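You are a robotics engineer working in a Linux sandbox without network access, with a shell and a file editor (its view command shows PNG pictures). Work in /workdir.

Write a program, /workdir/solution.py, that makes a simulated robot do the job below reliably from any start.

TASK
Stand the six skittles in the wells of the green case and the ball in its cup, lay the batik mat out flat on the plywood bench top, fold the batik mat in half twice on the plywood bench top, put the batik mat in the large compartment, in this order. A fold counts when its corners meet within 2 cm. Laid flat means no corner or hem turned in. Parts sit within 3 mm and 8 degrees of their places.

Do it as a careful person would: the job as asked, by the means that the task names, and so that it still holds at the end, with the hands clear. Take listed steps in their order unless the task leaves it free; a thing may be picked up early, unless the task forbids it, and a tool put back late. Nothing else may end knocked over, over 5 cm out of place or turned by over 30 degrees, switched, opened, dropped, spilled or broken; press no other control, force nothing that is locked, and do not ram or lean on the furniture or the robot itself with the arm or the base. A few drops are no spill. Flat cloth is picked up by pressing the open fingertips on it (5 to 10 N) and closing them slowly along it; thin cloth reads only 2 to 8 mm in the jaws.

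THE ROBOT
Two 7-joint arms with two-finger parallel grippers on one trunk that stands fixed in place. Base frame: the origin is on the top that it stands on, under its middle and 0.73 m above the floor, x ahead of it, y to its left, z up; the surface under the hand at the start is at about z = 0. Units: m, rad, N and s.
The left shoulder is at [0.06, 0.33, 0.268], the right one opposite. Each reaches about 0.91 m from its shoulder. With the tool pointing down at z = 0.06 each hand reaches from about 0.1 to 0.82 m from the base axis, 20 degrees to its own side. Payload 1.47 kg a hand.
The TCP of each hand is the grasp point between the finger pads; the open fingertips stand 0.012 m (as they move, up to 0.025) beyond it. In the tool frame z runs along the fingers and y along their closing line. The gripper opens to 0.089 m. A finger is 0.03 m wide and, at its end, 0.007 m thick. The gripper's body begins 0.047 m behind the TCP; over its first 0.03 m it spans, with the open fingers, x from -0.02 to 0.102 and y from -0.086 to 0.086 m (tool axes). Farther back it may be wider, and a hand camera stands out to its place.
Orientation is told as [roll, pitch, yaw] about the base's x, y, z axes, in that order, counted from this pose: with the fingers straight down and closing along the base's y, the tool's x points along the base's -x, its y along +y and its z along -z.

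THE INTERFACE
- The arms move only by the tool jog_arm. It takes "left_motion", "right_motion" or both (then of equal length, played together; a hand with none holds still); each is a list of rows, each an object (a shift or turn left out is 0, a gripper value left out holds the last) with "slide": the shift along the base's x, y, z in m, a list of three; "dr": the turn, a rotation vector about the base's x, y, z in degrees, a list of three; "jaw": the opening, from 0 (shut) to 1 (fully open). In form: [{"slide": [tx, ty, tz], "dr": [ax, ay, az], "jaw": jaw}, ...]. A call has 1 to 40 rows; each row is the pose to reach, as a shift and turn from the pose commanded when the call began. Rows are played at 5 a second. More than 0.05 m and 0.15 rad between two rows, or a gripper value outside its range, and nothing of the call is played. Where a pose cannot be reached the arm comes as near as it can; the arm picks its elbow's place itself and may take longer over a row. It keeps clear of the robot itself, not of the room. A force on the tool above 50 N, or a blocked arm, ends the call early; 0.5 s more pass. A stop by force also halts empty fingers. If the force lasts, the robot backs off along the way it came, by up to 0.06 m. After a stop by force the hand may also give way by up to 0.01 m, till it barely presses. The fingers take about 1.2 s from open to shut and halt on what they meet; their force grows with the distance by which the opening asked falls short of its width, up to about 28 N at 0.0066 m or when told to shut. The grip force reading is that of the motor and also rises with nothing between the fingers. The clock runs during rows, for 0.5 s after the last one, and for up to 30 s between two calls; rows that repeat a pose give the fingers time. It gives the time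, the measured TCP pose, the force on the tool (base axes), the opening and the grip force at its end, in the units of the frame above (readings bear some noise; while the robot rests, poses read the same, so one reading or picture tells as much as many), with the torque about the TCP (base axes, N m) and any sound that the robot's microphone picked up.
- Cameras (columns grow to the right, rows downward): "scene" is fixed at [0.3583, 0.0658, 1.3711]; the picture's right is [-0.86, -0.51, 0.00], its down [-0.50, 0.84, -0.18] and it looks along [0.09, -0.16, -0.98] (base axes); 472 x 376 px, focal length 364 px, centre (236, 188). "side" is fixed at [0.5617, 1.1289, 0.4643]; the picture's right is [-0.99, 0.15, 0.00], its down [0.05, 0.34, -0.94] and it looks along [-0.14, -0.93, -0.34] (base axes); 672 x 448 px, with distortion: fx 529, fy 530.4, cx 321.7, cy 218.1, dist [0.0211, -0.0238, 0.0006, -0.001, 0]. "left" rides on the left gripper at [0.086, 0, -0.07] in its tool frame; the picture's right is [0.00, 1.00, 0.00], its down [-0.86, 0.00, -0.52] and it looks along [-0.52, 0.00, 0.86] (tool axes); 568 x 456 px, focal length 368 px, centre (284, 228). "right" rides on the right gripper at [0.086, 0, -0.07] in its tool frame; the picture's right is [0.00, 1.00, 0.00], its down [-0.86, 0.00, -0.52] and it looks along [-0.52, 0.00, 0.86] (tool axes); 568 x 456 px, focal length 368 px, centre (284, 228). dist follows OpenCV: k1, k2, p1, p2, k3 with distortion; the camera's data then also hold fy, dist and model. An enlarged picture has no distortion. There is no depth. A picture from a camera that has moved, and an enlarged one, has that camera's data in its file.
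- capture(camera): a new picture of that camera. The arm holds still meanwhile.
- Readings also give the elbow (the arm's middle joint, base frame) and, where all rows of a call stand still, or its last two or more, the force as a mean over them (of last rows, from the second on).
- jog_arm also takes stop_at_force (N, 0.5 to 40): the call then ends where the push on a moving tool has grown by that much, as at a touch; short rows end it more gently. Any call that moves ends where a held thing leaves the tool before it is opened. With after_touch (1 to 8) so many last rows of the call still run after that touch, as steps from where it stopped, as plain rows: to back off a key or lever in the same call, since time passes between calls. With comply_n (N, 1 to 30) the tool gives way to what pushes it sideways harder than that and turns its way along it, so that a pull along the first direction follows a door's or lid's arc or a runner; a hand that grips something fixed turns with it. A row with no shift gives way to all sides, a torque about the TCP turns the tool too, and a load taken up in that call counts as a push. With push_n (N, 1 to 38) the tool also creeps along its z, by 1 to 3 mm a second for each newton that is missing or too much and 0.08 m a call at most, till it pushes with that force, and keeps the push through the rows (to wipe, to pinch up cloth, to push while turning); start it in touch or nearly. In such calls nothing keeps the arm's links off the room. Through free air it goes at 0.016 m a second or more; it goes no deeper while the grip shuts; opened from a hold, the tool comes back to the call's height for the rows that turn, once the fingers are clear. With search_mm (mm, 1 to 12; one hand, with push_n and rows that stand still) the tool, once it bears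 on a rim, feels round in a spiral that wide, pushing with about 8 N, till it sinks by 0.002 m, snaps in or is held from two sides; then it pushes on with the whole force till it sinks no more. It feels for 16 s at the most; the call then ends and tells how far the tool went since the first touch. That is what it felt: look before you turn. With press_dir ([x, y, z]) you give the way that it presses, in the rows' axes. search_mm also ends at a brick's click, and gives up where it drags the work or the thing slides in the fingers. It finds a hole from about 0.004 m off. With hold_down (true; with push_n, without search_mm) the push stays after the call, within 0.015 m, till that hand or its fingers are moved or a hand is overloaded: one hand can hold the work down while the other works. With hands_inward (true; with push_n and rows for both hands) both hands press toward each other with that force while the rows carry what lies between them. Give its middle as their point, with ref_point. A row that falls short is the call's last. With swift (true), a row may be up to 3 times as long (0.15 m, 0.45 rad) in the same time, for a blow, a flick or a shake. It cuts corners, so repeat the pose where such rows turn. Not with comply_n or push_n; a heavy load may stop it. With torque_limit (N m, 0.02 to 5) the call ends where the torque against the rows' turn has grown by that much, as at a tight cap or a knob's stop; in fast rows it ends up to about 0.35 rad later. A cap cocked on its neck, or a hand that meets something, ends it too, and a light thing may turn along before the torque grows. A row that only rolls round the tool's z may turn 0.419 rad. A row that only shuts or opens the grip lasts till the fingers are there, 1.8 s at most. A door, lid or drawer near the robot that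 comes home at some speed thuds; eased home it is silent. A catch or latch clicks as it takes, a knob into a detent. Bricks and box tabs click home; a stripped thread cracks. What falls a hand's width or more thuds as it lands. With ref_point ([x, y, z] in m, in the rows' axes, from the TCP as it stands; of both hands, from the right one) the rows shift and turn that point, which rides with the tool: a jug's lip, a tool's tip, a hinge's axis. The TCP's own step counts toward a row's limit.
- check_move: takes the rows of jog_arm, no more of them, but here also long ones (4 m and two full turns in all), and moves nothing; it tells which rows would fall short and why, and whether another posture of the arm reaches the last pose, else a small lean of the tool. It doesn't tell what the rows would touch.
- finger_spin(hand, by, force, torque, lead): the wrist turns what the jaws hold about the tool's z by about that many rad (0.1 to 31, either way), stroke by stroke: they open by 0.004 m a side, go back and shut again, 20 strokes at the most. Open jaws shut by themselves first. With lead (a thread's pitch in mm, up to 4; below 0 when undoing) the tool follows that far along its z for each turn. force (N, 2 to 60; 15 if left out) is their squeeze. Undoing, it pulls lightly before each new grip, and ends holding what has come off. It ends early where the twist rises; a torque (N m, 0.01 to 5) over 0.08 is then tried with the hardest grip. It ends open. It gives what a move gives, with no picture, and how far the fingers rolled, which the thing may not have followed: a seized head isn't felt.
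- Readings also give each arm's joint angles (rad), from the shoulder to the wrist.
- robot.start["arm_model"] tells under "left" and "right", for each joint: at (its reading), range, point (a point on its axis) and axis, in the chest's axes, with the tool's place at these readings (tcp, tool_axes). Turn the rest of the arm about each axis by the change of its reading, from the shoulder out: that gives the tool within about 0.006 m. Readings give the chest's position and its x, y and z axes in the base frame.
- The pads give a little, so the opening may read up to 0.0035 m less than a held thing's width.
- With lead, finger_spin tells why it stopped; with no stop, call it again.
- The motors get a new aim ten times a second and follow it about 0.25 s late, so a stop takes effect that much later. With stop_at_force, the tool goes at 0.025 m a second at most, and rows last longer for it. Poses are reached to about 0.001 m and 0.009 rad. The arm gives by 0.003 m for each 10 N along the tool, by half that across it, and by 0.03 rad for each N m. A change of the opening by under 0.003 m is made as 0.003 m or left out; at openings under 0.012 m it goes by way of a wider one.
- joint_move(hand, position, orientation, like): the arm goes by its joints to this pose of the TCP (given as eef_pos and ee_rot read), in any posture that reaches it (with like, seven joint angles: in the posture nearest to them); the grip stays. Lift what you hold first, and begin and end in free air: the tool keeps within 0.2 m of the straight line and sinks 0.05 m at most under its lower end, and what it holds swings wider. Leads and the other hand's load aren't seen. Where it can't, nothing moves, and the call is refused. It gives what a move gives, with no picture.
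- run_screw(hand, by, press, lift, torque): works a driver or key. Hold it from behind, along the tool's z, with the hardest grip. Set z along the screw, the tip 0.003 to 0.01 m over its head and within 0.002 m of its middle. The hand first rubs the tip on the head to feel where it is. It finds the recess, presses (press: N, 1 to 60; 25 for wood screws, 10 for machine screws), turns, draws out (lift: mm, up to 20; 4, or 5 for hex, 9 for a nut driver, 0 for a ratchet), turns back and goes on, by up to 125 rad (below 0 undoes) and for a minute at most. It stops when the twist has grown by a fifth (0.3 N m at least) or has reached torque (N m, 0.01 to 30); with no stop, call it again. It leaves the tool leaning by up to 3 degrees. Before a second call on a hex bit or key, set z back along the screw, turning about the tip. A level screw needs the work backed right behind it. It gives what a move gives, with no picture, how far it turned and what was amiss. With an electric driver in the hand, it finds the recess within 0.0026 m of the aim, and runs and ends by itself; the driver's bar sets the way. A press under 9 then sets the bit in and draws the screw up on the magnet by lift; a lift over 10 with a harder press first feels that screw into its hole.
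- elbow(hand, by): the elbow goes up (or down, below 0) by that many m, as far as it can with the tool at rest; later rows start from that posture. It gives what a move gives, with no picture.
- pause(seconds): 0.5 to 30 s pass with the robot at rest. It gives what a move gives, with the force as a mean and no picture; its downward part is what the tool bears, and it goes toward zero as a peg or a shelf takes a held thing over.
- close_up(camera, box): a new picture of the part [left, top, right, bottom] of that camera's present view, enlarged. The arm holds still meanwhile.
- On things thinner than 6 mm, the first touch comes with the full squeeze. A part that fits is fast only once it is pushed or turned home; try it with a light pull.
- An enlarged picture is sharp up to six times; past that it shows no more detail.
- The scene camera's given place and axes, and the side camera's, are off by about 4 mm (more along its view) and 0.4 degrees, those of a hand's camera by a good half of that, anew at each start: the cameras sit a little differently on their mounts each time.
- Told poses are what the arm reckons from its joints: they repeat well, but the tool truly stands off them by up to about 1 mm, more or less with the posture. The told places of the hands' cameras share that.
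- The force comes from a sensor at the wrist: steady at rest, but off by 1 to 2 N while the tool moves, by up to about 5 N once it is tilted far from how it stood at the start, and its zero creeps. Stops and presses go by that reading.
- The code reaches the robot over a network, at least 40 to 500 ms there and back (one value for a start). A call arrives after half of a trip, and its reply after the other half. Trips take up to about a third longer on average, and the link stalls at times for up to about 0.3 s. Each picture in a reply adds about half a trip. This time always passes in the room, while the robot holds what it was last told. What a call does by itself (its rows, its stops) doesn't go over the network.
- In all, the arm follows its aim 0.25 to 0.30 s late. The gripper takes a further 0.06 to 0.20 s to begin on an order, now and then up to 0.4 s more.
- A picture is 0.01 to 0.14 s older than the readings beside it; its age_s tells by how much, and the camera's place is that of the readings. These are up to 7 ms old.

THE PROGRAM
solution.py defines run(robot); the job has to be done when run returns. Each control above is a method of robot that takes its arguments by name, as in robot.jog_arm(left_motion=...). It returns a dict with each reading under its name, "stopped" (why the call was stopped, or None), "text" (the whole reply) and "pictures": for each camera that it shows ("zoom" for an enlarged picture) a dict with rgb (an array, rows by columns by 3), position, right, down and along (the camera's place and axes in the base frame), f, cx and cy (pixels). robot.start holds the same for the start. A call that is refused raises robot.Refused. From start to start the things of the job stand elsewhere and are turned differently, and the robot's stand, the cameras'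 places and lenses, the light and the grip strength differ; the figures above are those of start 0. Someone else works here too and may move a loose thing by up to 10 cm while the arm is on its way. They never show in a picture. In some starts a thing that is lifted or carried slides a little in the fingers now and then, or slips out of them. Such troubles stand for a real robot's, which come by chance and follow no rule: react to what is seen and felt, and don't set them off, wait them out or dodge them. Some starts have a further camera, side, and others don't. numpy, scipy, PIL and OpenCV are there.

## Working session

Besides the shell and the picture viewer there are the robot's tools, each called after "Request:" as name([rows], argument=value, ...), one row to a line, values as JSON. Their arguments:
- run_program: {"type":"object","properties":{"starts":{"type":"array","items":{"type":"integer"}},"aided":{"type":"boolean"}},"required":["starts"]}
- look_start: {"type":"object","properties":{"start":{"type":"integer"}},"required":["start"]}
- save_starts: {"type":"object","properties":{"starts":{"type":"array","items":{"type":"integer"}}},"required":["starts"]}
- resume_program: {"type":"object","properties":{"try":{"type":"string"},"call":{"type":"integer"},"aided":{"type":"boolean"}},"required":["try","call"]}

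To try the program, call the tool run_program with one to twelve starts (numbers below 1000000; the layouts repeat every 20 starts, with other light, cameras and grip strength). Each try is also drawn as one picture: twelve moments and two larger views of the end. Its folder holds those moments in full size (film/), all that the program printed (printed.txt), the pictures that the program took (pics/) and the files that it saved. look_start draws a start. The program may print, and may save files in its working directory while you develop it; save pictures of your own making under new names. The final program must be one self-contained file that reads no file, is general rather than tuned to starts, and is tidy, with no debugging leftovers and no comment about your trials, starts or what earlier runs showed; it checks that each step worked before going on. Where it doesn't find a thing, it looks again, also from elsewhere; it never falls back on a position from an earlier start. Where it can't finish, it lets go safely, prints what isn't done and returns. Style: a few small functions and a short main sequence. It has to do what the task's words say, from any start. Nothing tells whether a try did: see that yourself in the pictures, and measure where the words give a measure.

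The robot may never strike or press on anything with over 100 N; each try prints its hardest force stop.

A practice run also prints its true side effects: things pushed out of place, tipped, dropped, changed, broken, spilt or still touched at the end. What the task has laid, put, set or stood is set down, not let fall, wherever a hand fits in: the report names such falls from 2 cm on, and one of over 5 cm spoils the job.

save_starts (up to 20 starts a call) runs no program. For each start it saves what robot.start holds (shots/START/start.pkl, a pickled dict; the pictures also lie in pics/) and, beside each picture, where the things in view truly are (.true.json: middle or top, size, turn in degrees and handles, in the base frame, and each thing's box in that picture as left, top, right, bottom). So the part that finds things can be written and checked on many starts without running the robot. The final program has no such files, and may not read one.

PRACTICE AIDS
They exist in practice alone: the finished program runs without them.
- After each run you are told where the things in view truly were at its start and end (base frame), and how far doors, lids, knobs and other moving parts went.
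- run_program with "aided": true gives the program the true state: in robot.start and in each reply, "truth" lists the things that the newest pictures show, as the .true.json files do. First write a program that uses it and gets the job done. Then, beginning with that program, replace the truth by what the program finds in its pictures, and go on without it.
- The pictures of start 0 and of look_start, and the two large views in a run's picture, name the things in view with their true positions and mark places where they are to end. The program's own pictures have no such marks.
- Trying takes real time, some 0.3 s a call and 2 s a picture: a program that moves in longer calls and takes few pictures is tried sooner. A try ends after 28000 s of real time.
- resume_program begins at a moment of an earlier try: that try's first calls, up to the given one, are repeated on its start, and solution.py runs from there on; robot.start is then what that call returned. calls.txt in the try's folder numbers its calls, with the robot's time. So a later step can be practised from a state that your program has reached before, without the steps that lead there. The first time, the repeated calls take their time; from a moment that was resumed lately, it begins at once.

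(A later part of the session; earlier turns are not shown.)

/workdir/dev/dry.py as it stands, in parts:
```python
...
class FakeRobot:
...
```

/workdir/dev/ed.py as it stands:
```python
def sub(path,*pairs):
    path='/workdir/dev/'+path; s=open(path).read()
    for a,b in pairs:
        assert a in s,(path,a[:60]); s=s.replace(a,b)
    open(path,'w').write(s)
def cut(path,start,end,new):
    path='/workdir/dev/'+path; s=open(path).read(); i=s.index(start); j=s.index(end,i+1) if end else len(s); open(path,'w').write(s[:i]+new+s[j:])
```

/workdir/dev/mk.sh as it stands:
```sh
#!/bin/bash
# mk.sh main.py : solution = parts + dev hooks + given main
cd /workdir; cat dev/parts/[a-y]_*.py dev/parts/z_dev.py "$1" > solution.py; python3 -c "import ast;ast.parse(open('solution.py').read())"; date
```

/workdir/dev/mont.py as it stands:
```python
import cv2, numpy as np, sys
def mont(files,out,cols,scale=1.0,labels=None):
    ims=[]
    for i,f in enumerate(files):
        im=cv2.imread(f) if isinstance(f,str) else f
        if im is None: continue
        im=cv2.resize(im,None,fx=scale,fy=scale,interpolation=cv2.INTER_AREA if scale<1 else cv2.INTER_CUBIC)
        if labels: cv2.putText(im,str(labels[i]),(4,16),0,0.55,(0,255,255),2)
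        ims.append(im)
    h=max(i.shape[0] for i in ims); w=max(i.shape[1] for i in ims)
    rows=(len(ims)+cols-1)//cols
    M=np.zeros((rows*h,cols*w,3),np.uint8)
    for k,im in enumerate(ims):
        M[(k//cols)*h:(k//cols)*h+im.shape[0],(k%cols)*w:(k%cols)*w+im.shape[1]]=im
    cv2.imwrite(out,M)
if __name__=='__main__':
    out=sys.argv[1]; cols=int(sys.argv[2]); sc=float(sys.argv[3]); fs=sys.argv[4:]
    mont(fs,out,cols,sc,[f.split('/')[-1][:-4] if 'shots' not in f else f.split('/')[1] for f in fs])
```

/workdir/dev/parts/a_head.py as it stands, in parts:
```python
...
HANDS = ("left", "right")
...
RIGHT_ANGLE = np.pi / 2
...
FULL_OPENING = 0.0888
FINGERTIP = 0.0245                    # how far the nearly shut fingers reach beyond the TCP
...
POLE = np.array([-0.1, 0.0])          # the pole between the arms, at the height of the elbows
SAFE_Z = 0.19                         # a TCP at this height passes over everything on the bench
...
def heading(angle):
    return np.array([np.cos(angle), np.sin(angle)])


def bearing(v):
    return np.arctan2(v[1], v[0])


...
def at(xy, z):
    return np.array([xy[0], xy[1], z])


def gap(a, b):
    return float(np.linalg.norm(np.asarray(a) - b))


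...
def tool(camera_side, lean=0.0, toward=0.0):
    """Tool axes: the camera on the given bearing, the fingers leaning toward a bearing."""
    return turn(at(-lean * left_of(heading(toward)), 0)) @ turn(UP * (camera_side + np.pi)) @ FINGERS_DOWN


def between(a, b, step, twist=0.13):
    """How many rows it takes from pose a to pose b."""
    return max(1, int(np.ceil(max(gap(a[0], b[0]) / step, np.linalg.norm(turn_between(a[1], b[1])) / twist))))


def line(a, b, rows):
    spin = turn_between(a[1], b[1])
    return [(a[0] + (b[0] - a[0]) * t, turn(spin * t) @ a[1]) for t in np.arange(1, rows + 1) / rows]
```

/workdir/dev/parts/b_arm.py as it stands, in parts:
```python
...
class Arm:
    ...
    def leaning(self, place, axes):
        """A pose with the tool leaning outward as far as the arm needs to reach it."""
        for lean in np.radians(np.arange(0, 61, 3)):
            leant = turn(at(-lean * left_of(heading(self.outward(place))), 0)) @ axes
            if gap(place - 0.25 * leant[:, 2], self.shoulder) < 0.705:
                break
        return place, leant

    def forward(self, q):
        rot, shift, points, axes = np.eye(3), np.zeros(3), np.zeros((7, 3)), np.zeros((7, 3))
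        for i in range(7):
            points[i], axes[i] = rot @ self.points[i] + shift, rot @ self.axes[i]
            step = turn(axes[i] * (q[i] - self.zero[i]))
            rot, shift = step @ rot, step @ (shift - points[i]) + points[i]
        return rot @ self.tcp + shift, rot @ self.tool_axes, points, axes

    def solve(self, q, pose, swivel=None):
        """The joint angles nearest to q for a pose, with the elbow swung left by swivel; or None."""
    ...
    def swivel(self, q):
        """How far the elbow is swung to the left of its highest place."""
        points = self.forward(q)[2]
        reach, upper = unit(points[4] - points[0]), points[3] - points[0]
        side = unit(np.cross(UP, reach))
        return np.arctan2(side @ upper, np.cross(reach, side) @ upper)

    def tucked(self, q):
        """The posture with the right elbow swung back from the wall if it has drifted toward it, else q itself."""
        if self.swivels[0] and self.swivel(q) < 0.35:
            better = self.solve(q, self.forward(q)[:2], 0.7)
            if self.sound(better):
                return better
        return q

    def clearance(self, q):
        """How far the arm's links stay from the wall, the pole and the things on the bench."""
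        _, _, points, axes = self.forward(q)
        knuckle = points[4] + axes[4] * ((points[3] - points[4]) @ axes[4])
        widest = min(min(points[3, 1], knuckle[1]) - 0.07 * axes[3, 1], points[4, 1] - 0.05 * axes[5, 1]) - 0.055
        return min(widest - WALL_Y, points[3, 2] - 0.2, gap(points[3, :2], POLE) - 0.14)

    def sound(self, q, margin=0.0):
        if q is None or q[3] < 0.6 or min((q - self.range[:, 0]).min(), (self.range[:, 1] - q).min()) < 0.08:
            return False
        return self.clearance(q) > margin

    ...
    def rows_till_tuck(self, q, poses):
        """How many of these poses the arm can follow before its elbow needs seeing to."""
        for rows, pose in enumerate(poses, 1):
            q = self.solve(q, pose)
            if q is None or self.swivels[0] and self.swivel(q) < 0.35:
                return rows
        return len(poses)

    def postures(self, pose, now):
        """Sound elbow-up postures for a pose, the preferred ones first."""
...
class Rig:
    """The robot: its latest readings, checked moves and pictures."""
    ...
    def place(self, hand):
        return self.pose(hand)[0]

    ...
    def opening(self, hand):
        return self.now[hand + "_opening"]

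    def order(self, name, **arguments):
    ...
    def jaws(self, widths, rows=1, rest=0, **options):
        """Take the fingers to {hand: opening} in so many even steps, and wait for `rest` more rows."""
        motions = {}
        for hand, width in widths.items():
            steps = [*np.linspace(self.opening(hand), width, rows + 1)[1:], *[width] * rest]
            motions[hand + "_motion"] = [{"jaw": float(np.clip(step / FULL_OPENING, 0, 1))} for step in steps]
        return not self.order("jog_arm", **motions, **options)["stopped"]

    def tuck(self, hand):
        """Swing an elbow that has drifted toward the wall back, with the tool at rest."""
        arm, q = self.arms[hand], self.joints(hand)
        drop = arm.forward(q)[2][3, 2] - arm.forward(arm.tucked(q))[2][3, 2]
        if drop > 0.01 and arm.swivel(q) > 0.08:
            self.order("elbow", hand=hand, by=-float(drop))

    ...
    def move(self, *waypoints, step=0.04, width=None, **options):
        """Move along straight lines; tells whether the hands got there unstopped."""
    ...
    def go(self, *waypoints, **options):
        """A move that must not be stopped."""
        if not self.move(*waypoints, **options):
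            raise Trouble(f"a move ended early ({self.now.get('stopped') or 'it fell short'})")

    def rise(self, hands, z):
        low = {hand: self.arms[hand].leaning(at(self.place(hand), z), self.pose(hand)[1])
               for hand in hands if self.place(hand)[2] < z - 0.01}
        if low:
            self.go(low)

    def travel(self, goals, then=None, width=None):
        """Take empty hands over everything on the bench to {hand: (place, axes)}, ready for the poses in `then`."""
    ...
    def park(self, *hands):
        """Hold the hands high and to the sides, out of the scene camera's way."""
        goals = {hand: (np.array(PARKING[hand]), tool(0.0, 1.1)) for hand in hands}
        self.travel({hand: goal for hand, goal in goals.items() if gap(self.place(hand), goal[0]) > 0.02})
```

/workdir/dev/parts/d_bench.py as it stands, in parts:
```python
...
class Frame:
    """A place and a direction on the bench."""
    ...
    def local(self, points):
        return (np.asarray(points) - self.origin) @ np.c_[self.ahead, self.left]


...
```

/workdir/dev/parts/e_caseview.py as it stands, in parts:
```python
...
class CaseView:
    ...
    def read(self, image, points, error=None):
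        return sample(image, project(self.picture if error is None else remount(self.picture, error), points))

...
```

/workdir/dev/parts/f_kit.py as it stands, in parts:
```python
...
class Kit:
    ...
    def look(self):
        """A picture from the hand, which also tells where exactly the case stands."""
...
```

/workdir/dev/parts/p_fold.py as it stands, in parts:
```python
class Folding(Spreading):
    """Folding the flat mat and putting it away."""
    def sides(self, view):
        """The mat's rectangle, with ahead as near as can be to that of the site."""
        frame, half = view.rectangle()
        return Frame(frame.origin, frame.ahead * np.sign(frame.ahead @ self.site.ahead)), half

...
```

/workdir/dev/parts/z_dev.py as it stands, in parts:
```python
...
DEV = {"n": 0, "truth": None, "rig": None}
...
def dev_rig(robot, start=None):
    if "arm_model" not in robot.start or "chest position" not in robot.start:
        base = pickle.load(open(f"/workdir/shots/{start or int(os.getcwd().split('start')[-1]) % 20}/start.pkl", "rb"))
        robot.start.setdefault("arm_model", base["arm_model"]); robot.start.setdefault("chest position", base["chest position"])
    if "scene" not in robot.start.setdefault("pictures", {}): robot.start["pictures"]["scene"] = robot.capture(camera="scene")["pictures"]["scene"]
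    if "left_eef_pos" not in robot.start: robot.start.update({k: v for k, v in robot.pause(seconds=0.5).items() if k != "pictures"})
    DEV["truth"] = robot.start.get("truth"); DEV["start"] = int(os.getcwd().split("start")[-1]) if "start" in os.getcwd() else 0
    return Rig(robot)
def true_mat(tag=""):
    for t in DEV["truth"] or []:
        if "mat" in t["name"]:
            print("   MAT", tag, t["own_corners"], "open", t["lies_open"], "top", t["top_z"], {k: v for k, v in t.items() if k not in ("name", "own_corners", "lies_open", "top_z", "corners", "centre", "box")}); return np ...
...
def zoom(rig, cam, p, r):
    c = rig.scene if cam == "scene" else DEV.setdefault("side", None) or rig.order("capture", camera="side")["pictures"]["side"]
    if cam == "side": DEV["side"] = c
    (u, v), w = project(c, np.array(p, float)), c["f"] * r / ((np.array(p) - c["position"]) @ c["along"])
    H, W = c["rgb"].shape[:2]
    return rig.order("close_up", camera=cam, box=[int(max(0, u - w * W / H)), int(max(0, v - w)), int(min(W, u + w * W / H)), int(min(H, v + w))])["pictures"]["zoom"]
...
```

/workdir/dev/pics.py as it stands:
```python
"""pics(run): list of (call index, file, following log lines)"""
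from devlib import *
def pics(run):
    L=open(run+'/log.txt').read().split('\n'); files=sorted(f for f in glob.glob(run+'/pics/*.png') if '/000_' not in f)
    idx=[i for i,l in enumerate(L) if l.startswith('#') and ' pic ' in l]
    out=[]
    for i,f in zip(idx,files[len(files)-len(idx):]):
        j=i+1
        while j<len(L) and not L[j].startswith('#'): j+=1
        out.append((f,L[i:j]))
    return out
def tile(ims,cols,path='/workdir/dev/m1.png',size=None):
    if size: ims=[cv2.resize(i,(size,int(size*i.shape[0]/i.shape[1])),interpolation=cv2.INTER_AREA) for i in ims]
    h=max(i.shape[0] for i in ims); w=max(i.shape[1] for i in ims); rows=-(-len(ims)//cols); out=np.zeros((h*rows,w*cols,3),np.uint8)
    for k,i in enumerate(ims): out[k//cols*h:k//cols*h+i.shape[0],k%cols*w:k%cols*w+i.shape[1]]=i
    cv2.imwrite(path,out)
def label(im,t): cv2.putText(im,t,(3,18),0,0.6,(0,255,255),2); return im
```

View /workdir/dev/m1.png

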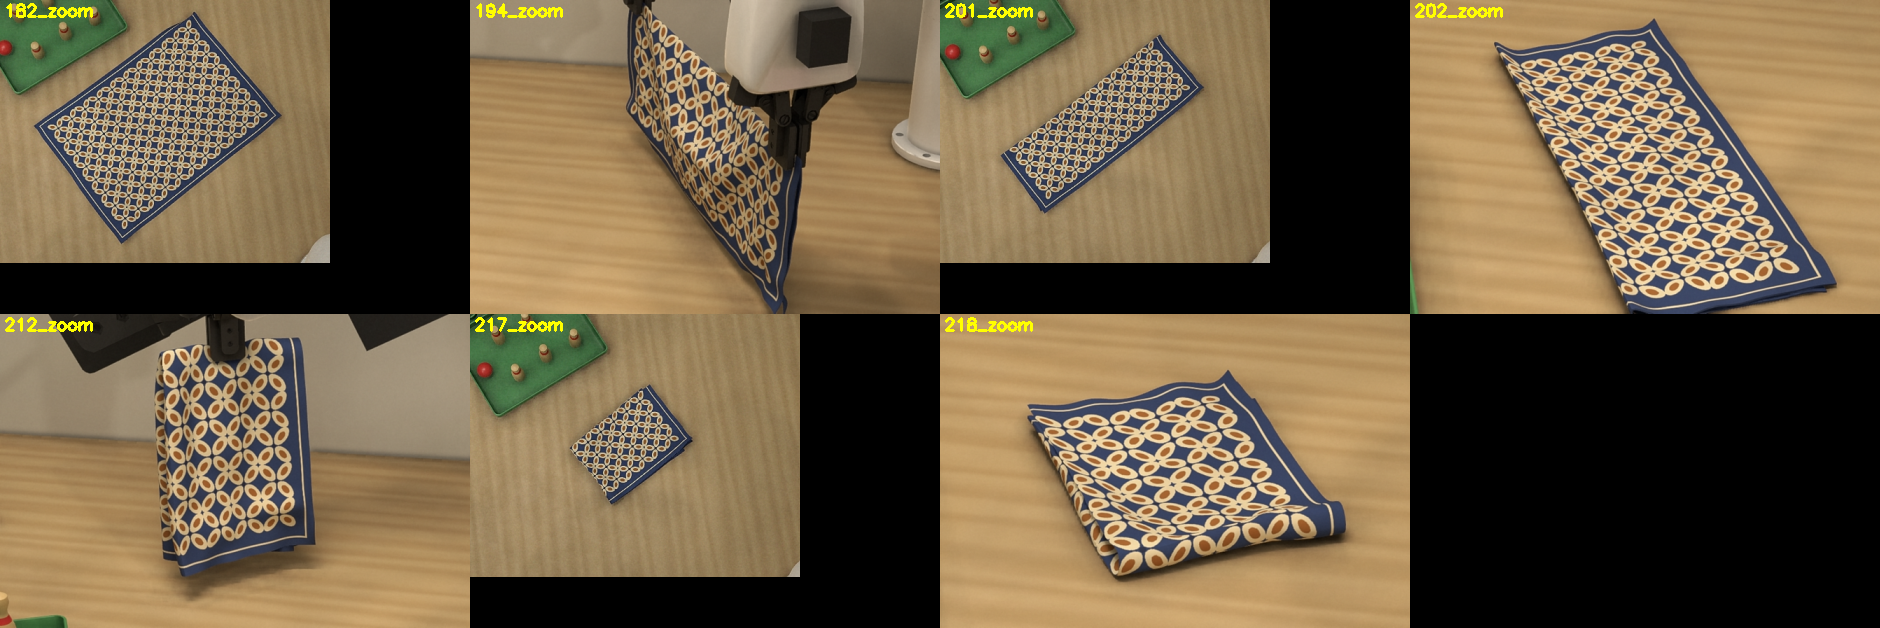

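```bash
cd /workdir; sed -n '/call 26/,/call 43/p' runs/016_start11/log.txt | grep -E "MAT|take|target|o[0-9]\.[0-9]" | cut -c1-170; ls runs/016_start11/pics/*.png | tail -8;  python3 dev/mont.py dev/m1.png 4 0.7 $(ls runs/016_start11/pics/*.png | tail -6 | head -5); for s in 5 6 10 12; do grep -E "MAT (held|fold)" runs/017_start$s/log.txt | tail -3 | cut -c1-150; done
```

```text
   take right [ 0.582 -0.222] -> [ 0.579 -0.217] 116 0.0 False
#32 t350.9 jog_a R [ 0.575 -0.204  0.027] r[   0    1 -154] F[0.2, 1.4, 6.6] o6.5 c0.18 s0.7
#33 t352.1 jog_a R [ 0.573 -0.205  0.041] r[   0    0 -154] F[-0.1, 0.1, -0.5] o6.5 c0.18 s0.7
#34 t355.9 jog_a R [0.45  0.036 0.176] r[   0    0 -153] F[0.0, 0.1, -0.6] o6.5 c0.06 s0.7
   target right [0.389 0.155] -> [0.396 0.141] 0.44505485191203714
#36 t359.2 jog_a R [0.408 0.118 0.032] r[   0    0 -153] F[0.4, 0.0, 0.5] o5.9 c0.03 s0.8
   MAT held [[0.469, 0.116, 0.009], [0.458, 0.176, 0.005], [0.451, 0.174, 0.007], [0.47, 0.123, 0.014]] open 0.25 top 0.032 {}
   MAT  [[0.434, 0.213, 0.013], [0.451, 0.192, 0.003], [0.443, 0.19, 0.003], [0.435, 0.215, 0.01]] open 0.27 top 0.02 {}
   MAT fold2 [[0.434, 0.213, 0.013], [0.451, 0.192, 0.003], [0.443, 0.19, 0.003], [0.435, 0.215, 0.01]] open 0.27 top 0.02 {}
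runs/016_start11/pics/208_zoom.png
runs/016_start11/pics/211_right.png
runs/016_start11/pics/218_right.png
runs/016_start11/pics/220_zoom.png
runs/016_start11/pics/225_zoom.png
runs/016_start11/pics/226_zoom.png
runs/016_start11/pics/230_left.png
runs/016_start11/pics/236_zoom.png
   MAT fold [[0.37, -0.326, 0.014], [0.2, 0.037, 0.022], [0.192, 0.035, 0.001], [0.393, -0.32, 0.006]] open 0.53 top 0.022 {}
   MAT held [[0.227, 0.014, 0.004], [0.21, 0.018, 0.022], [0.201, 0.016, 0.001], [0.311, -0.091, 0.004]] open 0.28 top 0.034 {}
   MAT fold [[0.227, 0.015, 0.004], [0.21, 0.018, 0.021], [0.201, 0.016, 0.001], [0.311, -0.091, 0.004]] open 0.28 top 0.032 {}
   MAT fold [[0.174, 0.002, 0.023], [0.389, -0.333, 0.016], [0.391, -0.343, 0.005], [0.171, -0.004, 0.001]] open 0.5 top 0.023 {}
   MAT held [[0.184, -0.011, 0.023], [0.198, -0.01, 0.031], [0.301, -0.158, 0.016], [0.179, -0.017, 0.001]] open 0.29 top 0.036 {}
   MAT fold [[0.184, -0.011, 0.023], [0.181, 0.013, 0.009], [0.301, -0.158, 0.016], [0.18, -0.017, 0.001]] open 0.29 top 0.036 {}
   MAT fold [[0.342, -0.358, 0.001], [0.172, 0.015, 0.001], [0.196, 0.005, 0.032], [0.351, -0.35, 0.009]] open 0.47 top 0.032 {}
   MAT held [[0.253, -0.133, 0.025], [0.181, 0.001, 0.001], [0.209, 0.001, 0.017], [0.232, 0.017, 0.027]] open 0.24 top 0.049 {}
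   MAT fold [[0.253, -0.133, 0.025], [0.181, 0.001, 0.001], [0.207, 0.0, 0.015], [0.224, 0.025, 0.009]] open 0.24 top 0.048 {}
   MAT fold [[0.633, -0.165, 0.022], [0.415, 0.164, 0.012], [0.436, 0.181, 0.003], [0.631, -0.172, 0.011]] open 0.46 top 0.025 {}
   MAT held [[0.336, 0.137, 0.02], [0.422, 0.148, 0.014], [0.44, 0.163, 0.004], [0.399, -0.056, 0.024]] open 0.25 top 0.042 {}
   MAT fold [[0.331, 0.133, 0.003], [0.422, 0.148, 0.015], [0.439, 0.163, 0.004], [0.398, -0.053, 0.023]] open 0.25 top 0.042 {}
```

View /workdir/dev/m1.png

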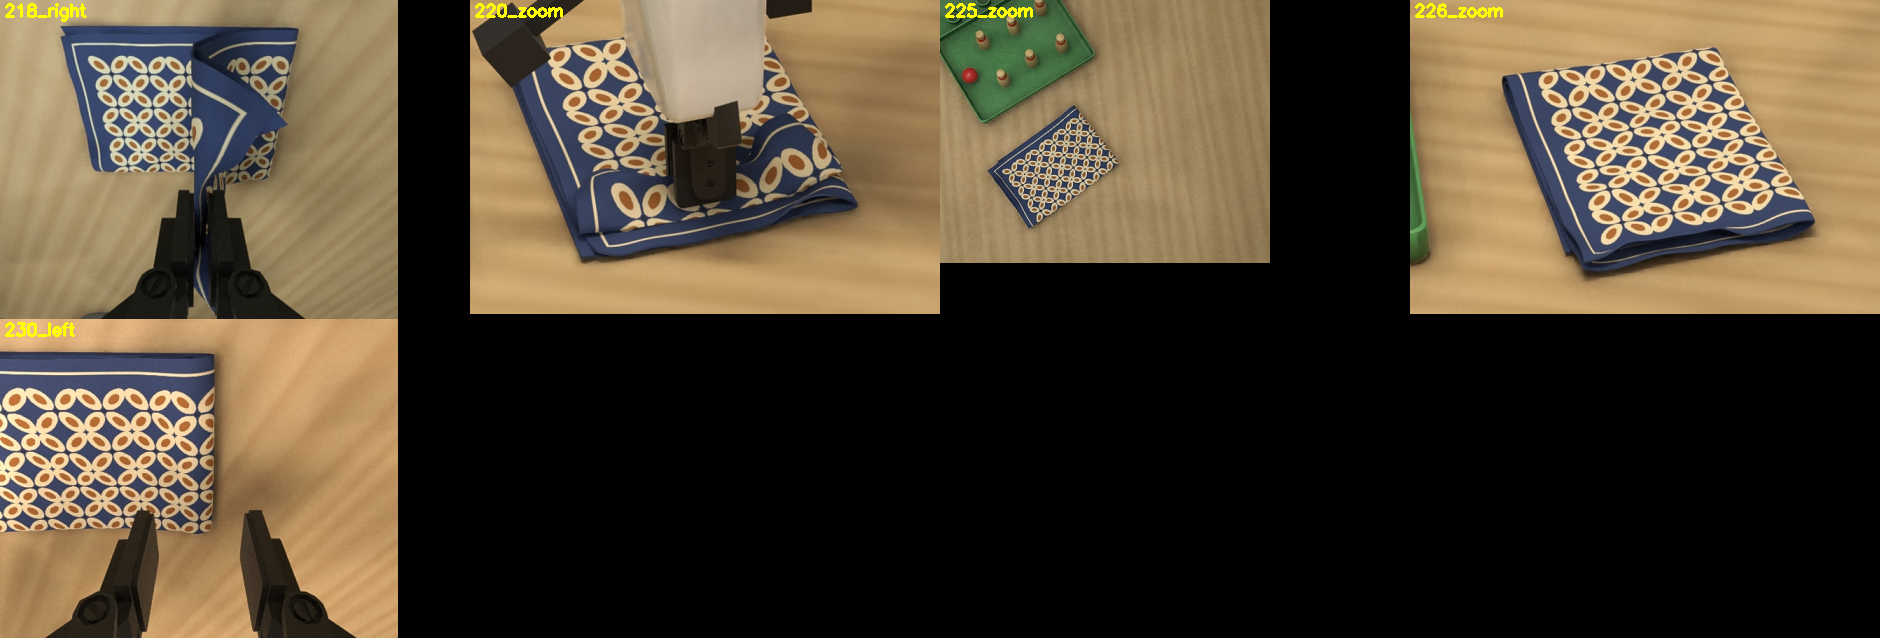

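```bash
cd /workdir; cat > dev/main_x9.py <<'E'
def endpinch(rig, hand, tip, inward, depth, f=7):
    w = depth + 0.009; place = tip + (depth - w / 2) * inward
    ax = tool(bearing(inward) - RIGHT_ANGLE)
    rig.travel({hand: (at(place, 0.1), ax)}, {hand: [(at(place, 0.02), ax)]}, w)
    rig.go({hand: (at(place, 0.05), ax)}, {hand: (at(place, 0.03), ax)}, step=0.025)
    rig.jaws({hand: w}, rest=3, push_n=f)
    n = int(1 + w / 0.006)
    for _ in range(3):
        w0 = rig.opening(hand)
        rows = [{"jaw": w0 * (1 - t) / FULL_OPENING, "slide": at(t * (w0 - 0.006) / 2 * inward, 0).tolist()} for t in [*np.arange(1, n + 1) / n, 1, 1]]
        if not rig.order("jog_arm", **{hand + "_motion": rows}, push_n=f)["stopped"]: break
    rig.move({hand: (at(rig.place(hand), 0.06), None)})
    return rig.opening(hand)
def work(robot):
    rig = dev_rig(robot); DEV["start"] = 11; mat = Folding(rig); H = "right"
    G = Frame((0.43, -0.09), heading(0.45))
    variants = [(0.03, 0, 0.045, 0.03, 0.0), (0.03, 40, 0.028, 0.03, 0), (0.026, 0, 0.03, 0.03, 1), (0.026, 52, 0.035, 0.03, 0), (0.03, 0, 0.014, 0.02, 1), (0.022, 0, 0.06, 0.04, 1)]
    for depth, lean, h, wopen, fwd in variants:
        view = mat.look(G.origin); F, (short, long) = mat.sides(view); F = Frame(F.origin + (-0.008, 0.002), F.ahead)
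        o = endpinch(rig, H, F(0, -long), F.left, depth)
        def pose(l, z, lean=0):
            ax = tool(bearing(G.left) - RIGHT_ANGLE, np.radians(lean), bearing(-G.left))
            return {H: (at(G(0, l), z) - FINGERTIP * ax[:, 2], ax)}
        rig.go(pose(-0.1, 0.15), pose(-0.1, 0.3), {H: rig.arms[H].leaning(*pose(-0.21, 0.41)[H])}, {H: rig.arms[H].leaning(*pose(-0.21, 0.385)[H])}, step=0.03)
        end = 0.205 - depth
        rig.go(pose(-0.13, 0.34), pose(end - 0.09, h + 0.07, lean * 0.7), pose(end, h, lean), step=0.025)
        o2 = rig.opening(H); c0 = true_mat("held"); zoom(rig, "side", at(G(0, end), 0.03), 0.08)
        rows = [{"jaw": (o2 + (wopen - o2) * t) / FULL_OPENING, "slide": at(fwd * t * (wopen - o2) / 2 * G.left, 0).tolist()} for t in (0.25, 0.5, 0.75, 1)]
        rig.order("jog_arm", right_motion=rows); c1 = true_mat("open")
        rig.go(pose(end + 0.06, h + 0.06 * np.cos(np.radians(lean)) * (lean > 0), lean), step=0.012)
        c = true_mat("out"); zoom(rig, "side", at(G(0, end), 0.03), 0.08)
        loc = lambda c: [(np.r_[G.local(p[:2]), p[2]] * 1000).round().astype(int).tolist() for p in sorted(c, key=lambda p: -p[:2] @ G.left)]
        print("RES", (depth, lean, h, wopen, fwd), o, o2, "held", loc(c0)[:2], "open", loc(c1)[:2], "out", loc(c))
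        rig.rise([H], SAFE_Z); rig.park(H)
    return "".join(l for l in open("log.txt") if "RES" in l)
E
dev/mk.sh dev/main_x9.py; sed -n 164,166p runs/023_start11/calls.txt
```

```text
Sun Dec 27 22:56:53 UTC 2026
164 335.5 s joint_move
165 335.7 s close_up
166 336.2 s close_up
```

Request:
resume_program(try="023_start11", call=165, aided=true)

```text
start 11: the program ran to its end; ended at 354 s after 11 calls; force stops 0; side effects: game mat is still touched; picture: runs/024_start11/film.png
truly, at the start (base frame, m): green game case middle [0.716, 0.14, 0.012], turned 112.0 degrees; red ball middle [0.631, 0.219, 0.02], turned 112.0 degrees; wooden skittle middle [0.745, 0.055, 0.041], turned 112.0 degrees; wooden skittle middle [0.715, 0.116, 0.041], turned 112.0 degrees; wooden skittle middle [0.694, 0.181, 0.041], turned 112.0 degrees; wooden skittle middle [0.659, 0.026, 0.041], turned 112.0 degrees; wooden skittle middle [0.639, 0.091, 0.041], turned 112.0 degrees; wooden skittle middle [0.609, 0.152, 0.041], turned 112.0 degrees; batik mat middle [0.422, 0.143, 0.022], its own corners [[0.476, 0.079, 0.001], [0.336, 0.08, 0.002], [0.38, 0.086, 0.047], [0.533, 0.174, 0.022]], 20% lying open; plywood bench top top [0.546, -0.058, 0.0], turned -180.0 degrees; large compartment top [0.671, 0.122, 0.004], turned 112.0 degrees
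truly, at the end (base frame, m): green game case middle [0.716, 0.14, 0.012], turned 112.0 degrees; red ball middle [0.631, 0.219, 0.02], turned 112.0 degrees; wooden skittle middle [0.745, 0.055, 0.041], turned 112.0 degrees; wooden skittle middle [0.715, 0.116, 0.041], turned 112.0 degrees; wooden skittle middle [0.694, 0.181, 0.041], turned 112.0 degrees; wooden skittle middle [0.659, 0.026, 0.041], turned 112.0 degrees; wooden skittle middle [0.639, 0.091, 0.041], turned 112.0 degrees; wooden skittle middle [0.609, 0.152, 0.041], turned 112.0 degrees; batik mat middle [0.517, -0.277, 0.202], its own corners [[0.477, -0.317, 0.386], [0.48, -0.325, 0.001], [0.423, -0.297, 0.007], [0.509, -0.26, 0.405]], 8% lying open; plywood bench top top [0.546, -0.058, 0.0], turned -180.0 degrees; large compartment top [0.671, 0.122, 0.004], turned 112.0 degrees
Trouble("the right hand can't reach [ 0.52 -0.28  0.41]")
```

```bash
cd /workdir; R=$(ls -d runs/* | tail -1); grep RES $R/log.txt | cut -c1-20; cat > dev/t.py <<E
from pics import *
ims=[cv2.imread(f) for f,L in pics('/workdir/$R') if "'side', 'box" in L[0]]
tile(ims,4,size=400)
E
(cd dev; python3 t.py)
```

```text
Traceback (most recent call last):
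  File "/workdir/dev/t.py", line 3, in <module>
    tile(ims,4,size=400)
    ~~~~^^^^^^^^^^^^^^^^
  File "/workdir/dev/pics.py", line 14, in tile
    h=max(i.shape[0] for i in ims); w=max(i.shape[1] for i in ims); rows=-(-len(ims)//cols); out=np.zeros((h*rows,w*cols,3),np.uint8)
ValueError: max() iterable argument is empty
```

View /workdir/dev/m1.png

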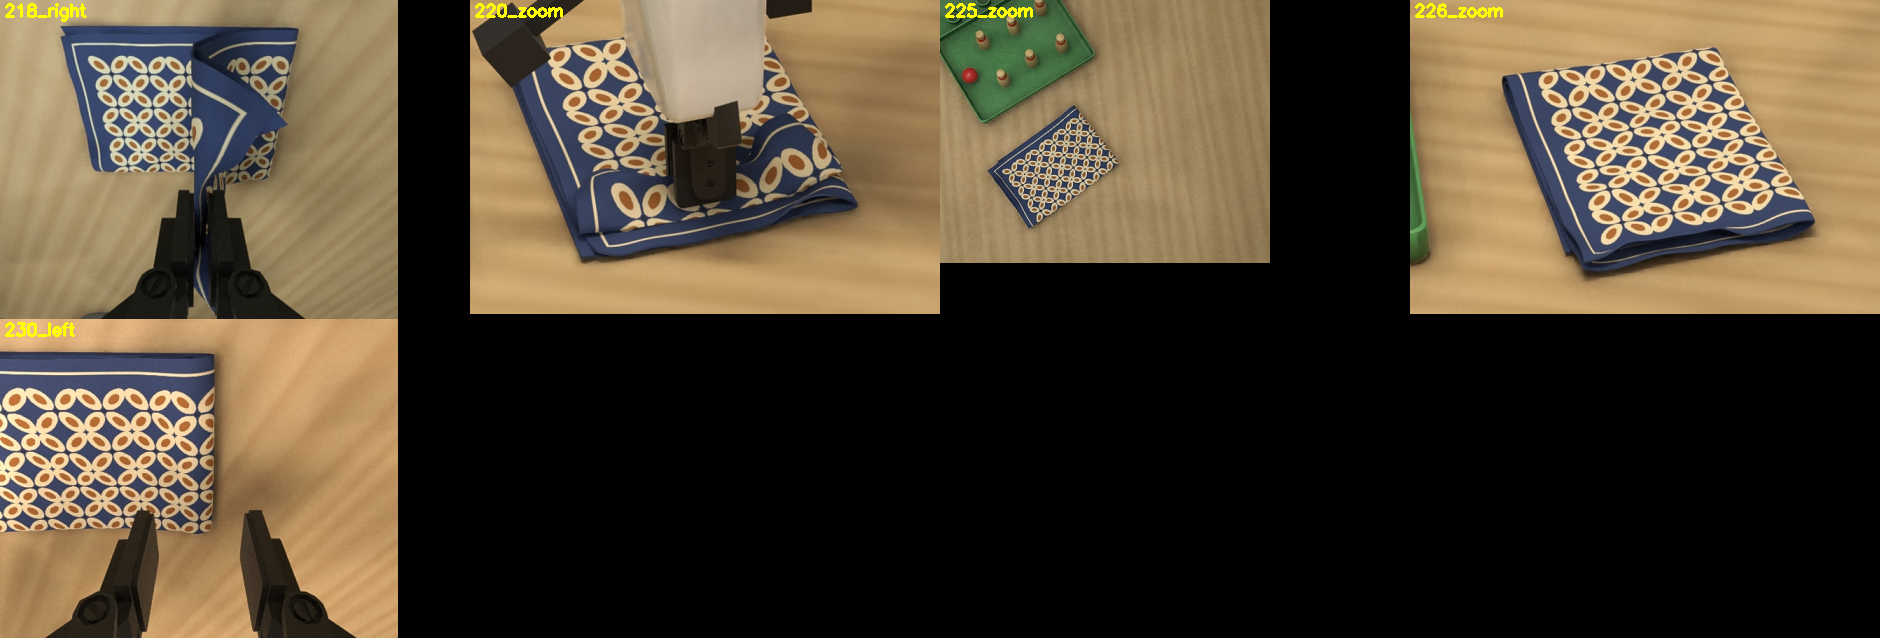

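```bash
cd /workdir; grep -v site runs/024_start11/log.txt | cut -c1-170 | head -20; cat dev/dry.py; cat dev/dry1.py | head -30
```

```text
#1 pic {'camera': 'scene'}
#2 pic {'camera': 'scene', 'box': [176, 145, 336, 273]}
    area 0.0592 whole True [([0.476, -0.278], 77, 1.0, True), ([0.281, 0.087], -19, 0.94, True)]
   MAT  [[0.472, -0.275, 0.002], [0.28, 0.096, 0.001], [0.274, 0.089, 0.003], [0.466, -0.275, 0.014]] open 0.51 top 0.015 {}
#3 t339.6 joint R [ 0.522 -0.236  0.189] r[   0    0 -152] F[0.1, 0.3, -0.1] o30.5 c0.13 s0.6
#4 t341.2 jog_a R [ 0.522 -0.236  0.1  ] r[   0    0 -152] F[-0.1, 0.0, -0.4] o39.2 c0.15 s0.6
#5 t342.9 jog_a R [ 0.522 -0.237  0.03 ] r[   0    0 -152] F[-0.1, 0.4, -0.3] o39.2 c0.16 s0.6
#6 t344.5 jog_a R [ 0.524 -0.237  0.026] r[   0    0 -152] F[-2.9, 0.2, 10.3] o40.0 c0.16 s0.6
#7 t347.1 jog_a R [ 0.517 -0.222  0.027] r[   0    0 -153] F[1.1, -1.2, 6.9] o4.9 c0.15 s0.6
#8 t348.3 jog_a R [ 0.514 -0.221  0.056] r[   0    0 -153] F[0.0, 0.4, -0.6] o4.9 c0.15 s0.6
#9 t352.5 jog_a R [ 0.521 -0.279  0.435] r[   0    0 -154] F[-0.1, 0.6, -0.9] o4.9 c0.08 s0.4
#10 t353.5 jog_a R [ 0.522 -0.28   0.409] r[   0    0 -154] F[0.2, 0.2, -0.6] o4.9 c0.09 s0.4
Traceback (most recent call last):
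  File "solution.py", line 1331, in main
    try: note = work(robot)
                ~~~~^^^^^^^
  File "solution.py", line 1374, in work
    rig.go(pose(-0.13, 0.34), pose(end - 0.09, h + 0.07, lean * 0.7), pose(end, h, lean), step=0.025)
    ~~~~~~^^^^^^^^^^^^^^^^^^^^^^^^^^^^^^^^^^^^^^^^^^^^^^^^^^^^^^^^^^^^^^^^^^^^^^^^^^^^^^^^^^^^^^^^^^^
  File "solution.py", line 306, in go
"""kinematic dry run: python3 dry.py"""
from devlib import *
class Refused(Exception): pass
class FakeRobot:
    Refused=Refused
    def __init__(s,n):
        s.start=start(n); s.arms={h:Arm(s.start,h) for h in HANDS}; s.q={h:np.array(s.start[h+'_joint angles']) for h in HANDS}; s.o={h:0.0888 for h in HANDS}; s.t=0; s.calls=0; s.worst=9; s.limit=None; s.swings=0
    def reply(s,stopped=None):
        r={'stopped':stopped,'text':''}; s.calls+=1
        for h in HANDS:
            p,R,_,_=s.arms[h].forward(s.q[h]); r[h+'_eef_pos']=p; r[h+'_ee_rot']=Rotation.from_matrix(R@FINGERS_DOWN).as_euler('xyz'); r[h+'_joint angles']=s.q[h]; r[h+'_opening']=s.o[h]; r[h+'_ft_force']=[0,0,0]
        return r
    def jog_arm(s,left_motion=None,right_motion=None,**k):
        ms={h:m for h,m in zip(HANDS,(left_motion,right_motion)) if m}; p0={h:s.arms[h].forward(s.q[h])[:2] for h in ms}; n=len(next(iter(ms.values()))); assert n<=40
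        s.t+=0.7
        for i in range(n):
            for h,m in ms.items():
                row=m[i]; pose=(p0[h][0]+row.get('slide',np.zeros(3)),turn(np.radians(row.get('dr',np.zeros(3))))@p0[h][1])
                q=s.arms[h].solve(s.q[h],pose); assert q is not None,'unreachable row'; s.q[h]=q; s.worst=min(s.worst,s.arms[h].clearance(q))
                if 'jaw' in row: s.o[h]=max(0.0025,row['jaw']*0.0888)
            s.t+=0.2
            if 'stop_at_force' in k and len(ms)==2 and gap(*[s.arms[h].forward(s.q[h])[0] for h in HANDS])>s.limit: return s.reply('force')
        return s.reply()
    def joint_move(s,hand,position,orientation,like):
        s.t+=1+abs(np.array(like)-s.q[hand]).max(); s.q[hand]=np.array(like); s.swings+=1; return s.reply()
    def elbow(s,hand,by): s.q[hand]=s.arms[hand].tucked(s.q[hand]); s.t+=1.5; s.tucks=getattr(s,'tucks',0)+1; return s.reply()
    def capture(s,camera): return {'pictures':{camera:s.start['pictures']['scene']}}
    def close_up(s,camera,box): return {'pictures':{'zoom':s.start['pictures']['scene']}}
from dry import *
import devlib, traceback, time
class V:
    def __init__(s,*a): s.f=a[0]; s.half=a[1]
    def match(s,spot): return spot
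    def match_side(s,spot): return spot
    def rectangle(s): return s.f, np.array(s.half)
    def spot(s,tip): return Spot(tip,(1,0),rng.uniform())
devlib.MatView=V; devlib.show=lambda *a:None; devlib.true_mat=lambda *a:None; devlib.log=lambda *a:None; devlib.DEV={'start':0}
Cloth.take.__defaults__=(V.match,)
rng=np.random.default_rng(int(sys.argv[1]))
for n in range(int(sys.argv[1])%2,20,2):
    t0=time.time(); r=FakeRobot(n); rig=Rig(r); stage='park'
    try:
        rig.park('right','left'); m=Folding(rig); m.look=lambda *a,**k:None; f=m.site; Z=dict.fromkeys(HANDS,0)
        c=spot_mat(rig.scene); a=rng.uniform(0,6.28); sp=Spot(c+0.09*heading(a),-heading(a))
        h=[h for h in HANDS if m.reaches(h,sp)] or ['left']; h=h[0]; stage='take1'
        if not m.reaches(h,sp): sp=Spot(c,heading(a))
        m.take({h:min((Pinch(sp,c) for c in (1,-1)),key=lambda p:m.twist(h,p))})
        for k in range(2):
            stage=f'trail{k}'+h; m.trail(h); L=m.lanes[h]; h=OTHER[h]; stage=f'tail{k}'+h
            m.take({h:Pinch(Spot(L(rng.uniform(-.05,.05),SIDE[h]*0.18),heading(bearing(-SIDE[h]*L.left)+rng.uniform(-.8,.8))),SIDE[h])})
            if k==0: m.let_go(OTHER[h]); rig.park(OTHER[h])
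        stage='stretch'; r.limit=0.44; s=m.stretch(Z); stage='lay diag'; m.put_down(0.44,Z)
        h=HANDS[n//2%2]; stage='peak'+h; m.let_go(h); m.take({h:Pinch(Spot(f(0.07,SIDE[h]*0.09),-f.ahead),SIDE[h])})
        stage='stretch2'; r.limit=0.37; W={**Z,h:1}; m.stretch(W); stage='lay'; m.lay(0.37,1,W); m.let_go(*HANDS); rig.park(*HANDS)
        for way in (-1,1):
            S={h:Spot(f(way*0.145,SIDE[h]*0.2),-way*f.ahead-SIDE[h]*f.left) for h in HANDS}; W=dict.fromkeys(HANDS,way)
            stage=f'edge{way}'; e=m.edge_pinches(*([S['right'],S['left']][::way])); m.take(e[1]); stage+='stretch'; m.stretch(W); stage+='lay'; m.lay(0.38,way,W); m.let_go(*HANDS); rig.park(*HANDS)
        stage='fold1'; m.fold_lengthwise(V(f,(0.145,0.205))); w=rng.choice([-1,1])
```

```bash
cd /workdir/dev; python3 - <<'E'
from ed import *
sub('main_x9.py',("Frame((0.43, -0.09), heading(0.45))","Frame((0.4, -0.06), heading(0.45))"),
("{H: rig.arms[H].leaning(*pose(-0.21, 0.41)[H])}, {H: rig.arms[H].leaning(*pose(-0.21, 0.385)[H])}","pose(-0.19, 0.41), pose(-0.19, 0.385)"))
E
cat > t.py <<'E'
from dry import *
import devlib
class V:
    def rectangle(s): return Frame((0.43,-0.07),heading(0.45)), np.array((0.073,0.205))
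G=vars(devlib); G.update(true_mat=lambda *a:np.zeros((4,3)),zoom=lambda *a:None,log=lambda *a:None,DEV={},dev_rig=lambda r:Rig(r),open=lambda f:[])
exec(open('main_x9.py').read(),G); Folding.look=lambda s,*a:V()
r=FakeRobot(11); rig=Rig(r); rig.park(*HANDS); G['dev_rig']=lambda r:rig; G['work'](r); print(r.worst,r.swings)
E
python3 t.py 2>&1 | cut -c1-100 | tail
```

```text
Traceback (most recent call last):
  File "/workdir/dev/t.py", line 7, in <module>
    r=FakeRobot(11); rig=Rig(r); rig.park(*HANDS); G['dev_rig']=lambda r:rig; G['work'](r); print(r.
  File "/workdir/dev/dry.py", line 7, in __init__
    s.start=start(n); s.arms={h:Arm(s.start,h) for h in HANDS}; s.q={h:np.array(s.start[h+'_joint an
            ~~~~~^^^
  File "/workdir/dev/devlib.py", line 23, in start
    def start(n): return pickle.load(open(f'/workdir/shots/{n}/start.pkl','rb'))
                                     ~~~~^^^^^^^^^^^^^^^^^^^^^^^^^^^^^^^^^^^^^^
TypeError: <lambda>() takes 1 positional argument but 2 were given
```

```bash
cd /workdir/dev; sed -i 's/,open=lambda f:\[\])/)/' t.py; touch log.txt; python3 t.py 2>&1 | cut -c1-100 | tail -12
```

```text
    r=FakeRobot(11); rig=Rig(r); rig.park(*HANDS); G['dev_rig']=lambda r:rig; G['work'](r); print(r.
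                                                                              ~~~~~~~~~^^^
  File "<string>", line 26, in work
  File "/workdir/dev/parts/b_arm.py", line 233, in go
    if not self.move(*waypoints, **options):
           ~~~~~~~~~^^^^^^^^^^^^^^^^^^^^^^^
  File "/workdir/dev/parts/b_arm.py", line 214, in move
    self.swing(hand, self.pose(hand), path)
    ~~~~~~~~~~^^^^^^^^^^^^^^^^^^^^^^^^^^^^^
  File "/workdir/dev/parts/b_arm.py", line 187, in swing
    raise Trouble(f"the {hand} hand can't reach {np.round(pose[0], 2)}")
devlib.Trouble: the right hand can't reach [ 0.48 -0.23  0.41]
```

```bash
cd /workdir/dev; cat > t2.py <<'E'
from dry import *
r=FakeRobot(11); rig=Rig(r); G=Frame((0.4,-0.06),heading(0.45))
for H,d in (("right",1),("right",-1),("left",1),("left",-1)):
  A=rig.arms[H]
  for cam in (-1,1):
    out=[]
    for lean in (0,20,30,40,50,60):
        ax=tool(bearing(G.left)+cam*RIGHT_ANGLE,np.radians(lean),bearing(-d*G.left)); p=at(G(0,d*0.175),0.03)-FINGERTIP*ax[:,2]
        qs=list(A.postures((p,ax),r.q[H])); out.append((lean,len(qs)))
    print(H,d,cam,out)
print(A.range)
E
python3 t2.py; grep -n "z=\|0.41" main_x9.py | head
```

```text
right 1 -1 [(0, 6), (20, 6), (30, 6), (40, 6), (50, 6), (60, 6)]
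right 1 1 [(0, 2), (20, 6), (30, 6), (40, 6), (50, 6), (60, 6)]
right -1 -1 [(0, 10), (20, 10), (30, 10), (40, 10), (50, 10), (60, 0)]
right -1 1 [(0, 10), (20, 10), (30, 10), (40, 10), (50, 10), (60, 0)]
left 1 -1 [(0, 5), (20, 5), (30, 5), (40, 5), (50, 5), (60, 5)]
left 1 1 [(0, 5), (20, 3), (30, 5), (40, 5), (50, 5), (60, 5)]
left -1 -1 [(0, 5), (20, 0), (30, 0), (40, 0), (50, 0), (60, 0)]
left -1 1 [(0, 5), (20, 0), (30, 0), (40, 0), (50, 0), (60, 0)]
[[-3.0543  3.0543]
 [-2.0246  2.0595]
 [-3.0543  3.0543]
 [-0.0524  3.1591]
 [-3.0543  3.0543]
 [-1.6581  3.1067]
 [-3.0543  3.0543]]
24:        rig.go(pose(-0.1, 0.15), pose(-0.1, 0.3), pose(-0.19, 0.41), pose(-0.19, 0.385), step=0.03)
```

```bash
cd /workdir/dev; cat > t2.py <<'E'
from dry import *
r=FakeRobot(11); rig=Rig(r); G=Frame((0.4,-0.06),heading(0.45)); A=rig.arms['right']
def pose(l,z,lean=0):
    ax=tool(bearing(G.left)-RIGHT_ANGLE,np.radians(lean),bearing(-G.left)); return (at(G(0,l),z)-FINGERTIP*ax[:,2],ax)
for lean,h in ((0,0.045),(40,0.028)):
    W=[pose(-0.19,0.385),pose(-0.13,0.34),pose(0.085,h+0.07,lean*.7),pose(0.175,h,lean)]
    path=sum((line(a,b,between(a,b,0.025)) for a,b in zip(W,W[1:])),[])
    q=next(A.postures(W[0],r.q['right']))
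    for p in path:
        q=A.solve(A.tucked(q),p)
        if q is None or not A.sound(q): print('fail',lean,p[0],q,q is not None and (A.clearance(q),A.swivel(q))); break
    else: print('ok',q)
E
python3 t2.py
```

```text
fail 0 [ 0.3774 -0.0132  0.1741] [-0.924  -0.8887  1.425   2.1378  0.9138  1.3249 -0.3379] (-0.0015310095483887232, np.float64(0.9695946539438305))
fail 40 [ 0.4073 -0.0751  0.2421] [-0.949  -0.9598  1.2821  2.0552  0.6763  1.421  -0.3591] (-0.009440446208787368, np.float64(1.0968081975673662))
```

```bash
cd /workdir/dev; python3 - <<'E'
from ed import *
cut('parts/b_arm.py','    def tucked(self, q):','    def clearance(self, q):','''    def strayed(self, q):
        """Whether the right elbow has drifted toward the wall or the pole."""
        swivel = self.swivel(q)
        return self.swivels[0] and (swivel < 0.35 or swivel > 0.7 and gap(self.forward(q)[2][3, :2], POLE) < 0.17)

    def tucked(self, q):
        """The posture with a strayed elbow swung back, else q itself."""
        if self.strayed(q):
            better = self.solve(q, self.forward(q)[:2], 0.7 if self.swivel(q) < 0.5 else 0.45)
            if self.sound(better):
                return better
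        return q

''')
sub('parts/b_arm.py',("if q is None or self.swivels[0] and self.swivel(q) < 0.35:","if q is None or self.strayed(q):"),
('''"""Swing an elbow that has drifted toward the wall back, with the tool at rest."""''','''"""Swing a strayed elbow back, with the tool at rest."""'''),
('''        drop = arm.forward(q)[2][3, 2] - arm.forward(arm.tucked(q))[2][3, 2]
        if drop > 0.01 and arm.swivel(q) > 0.08:
            self.order("elbow", hand=hand, by=-float(drop))''','''        rise = arm.forward(arm.tucked(q))[2][3, 2] - arm.forward(q)[2][3, 2]
        if abs(rise) > 0.01 and arm.swivel(q) > 0.08:
            self.order("elbow", hand=hand, by=float(rise))'''))
E
python3 t2.py; python3 t.py 2>&1 | cut -c1-60 | tail -3; cd ..; dev/mk.sh dev/main_x9.py
```

```text
ok [-1.1618 -0.6161  2.1042  2.0604  0.7072  0.8722  0.0827]
ok [-1.3336 -0.9328  2.3857  1.5382  0.0686  1.3313  0.6606]
RES (0.03, 0, 0.014, 0.02, 1) 0.0025 0.0025 held [[-334, 228
RES (0.022, 0, 0.06, 0.04, 1) 0.0025 0.0025 held [[-334, 228
0.0053934704107184706 15
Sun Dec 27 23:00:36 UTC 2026
```

Request:
resume_program(try="023_start11", call=165, aided=true)

```text
start 11: the program ran to its end; ended at 402 s after 37 calls; force stops 0; side effects: none; picture: runs/025_start11/film.png
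truly, at the start (base frame, m): green game case middle [0.716, 0.14, 0.012], turned 112.0 degrees; red ball middle [0.631, 0.219, 0.02], turned 112.0 degrees; wooden skittle middle [0.745, 0.055, 0.041], turned 112.0 degrees; wooden skittle middle [0.715, 0.116, 0.041], turned 112.0 degrees; wooden skittle middle [0.694, 0.181, 0.041], turned 112.0 degrees; wooden skittle middle [0.659, 0.026, 0.041], turned 112.0 degrees; wooden skittle middle [0.639, 0.091, 0.041], turned 112.0 degrees; wooden skittle middle [0.609, 0.152, 0.041], turned 112.0 degrees; batik mat middle [0.422, 0.143, 0.022], its own corners [[0.476, 0.079, 0.001], [0.336, 0.08, 0.002], [0.38, 0.086, 0.047], [0.533, 0.174, 0.022]], 20% lying open; plywood bench top top [0.546, -0.058, 0.0], turned -180.0 degrees; large compartment top [0.671, 0.122, 0.004], turned 112.0 degrees
truly, at the end (base frame, m): green game case middle [0.716, 0.14, 0.012], turned 112.0 degrees; red ball middle [0.631, 0.219, 0.02], turned 112.0 degrees; wooden skittle middle [0.745, 0.055, 0.041], turned 112.0 degrees; wooden skittle middle [0.715, 0.116, 0.041], turned 112.0 degrees; wooden skittle middle [0.694, 0.181, 0.041], turned 112.0 degrees; wooden skittle middle [0.659, 0.026, 0.041], turned 112.0 degrees; wooden skittle middle [0.639, 0.091, 0.041], turned 112.0 degrees; wooden skittle middle [0.609, 0.152, 0.041], turned 112.0 degrees; batik mat middle [0.426, -0.079, 0.01], its own corners [[0.411, -0.276, 0.001], [0.294, 0.12, 0.007], [0.437, -0.068, 0.003], [0.459, -0.234, 0.001]], 45% lying open; plywood bench top top [0.546, -0.058, 0.0], turned -180.0 degrees; large compartment top [0.671, 0.122, 0.004], turned 112.0 degrees
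Trouble('a move ended early (it fell short)')
```

```bash
cd /workdir; R=$(ls -d runs/* | tail -1); cat > dev/t3.py <<E
from pics import *
ims=[cv2.imread(f) for f,L in pics('/workdir/$R') if "'side', 'box" in L[0]]
tile(ims,4,size=400)
E
(cd dev; python3 t3.py)
```

```text
(no output)
```

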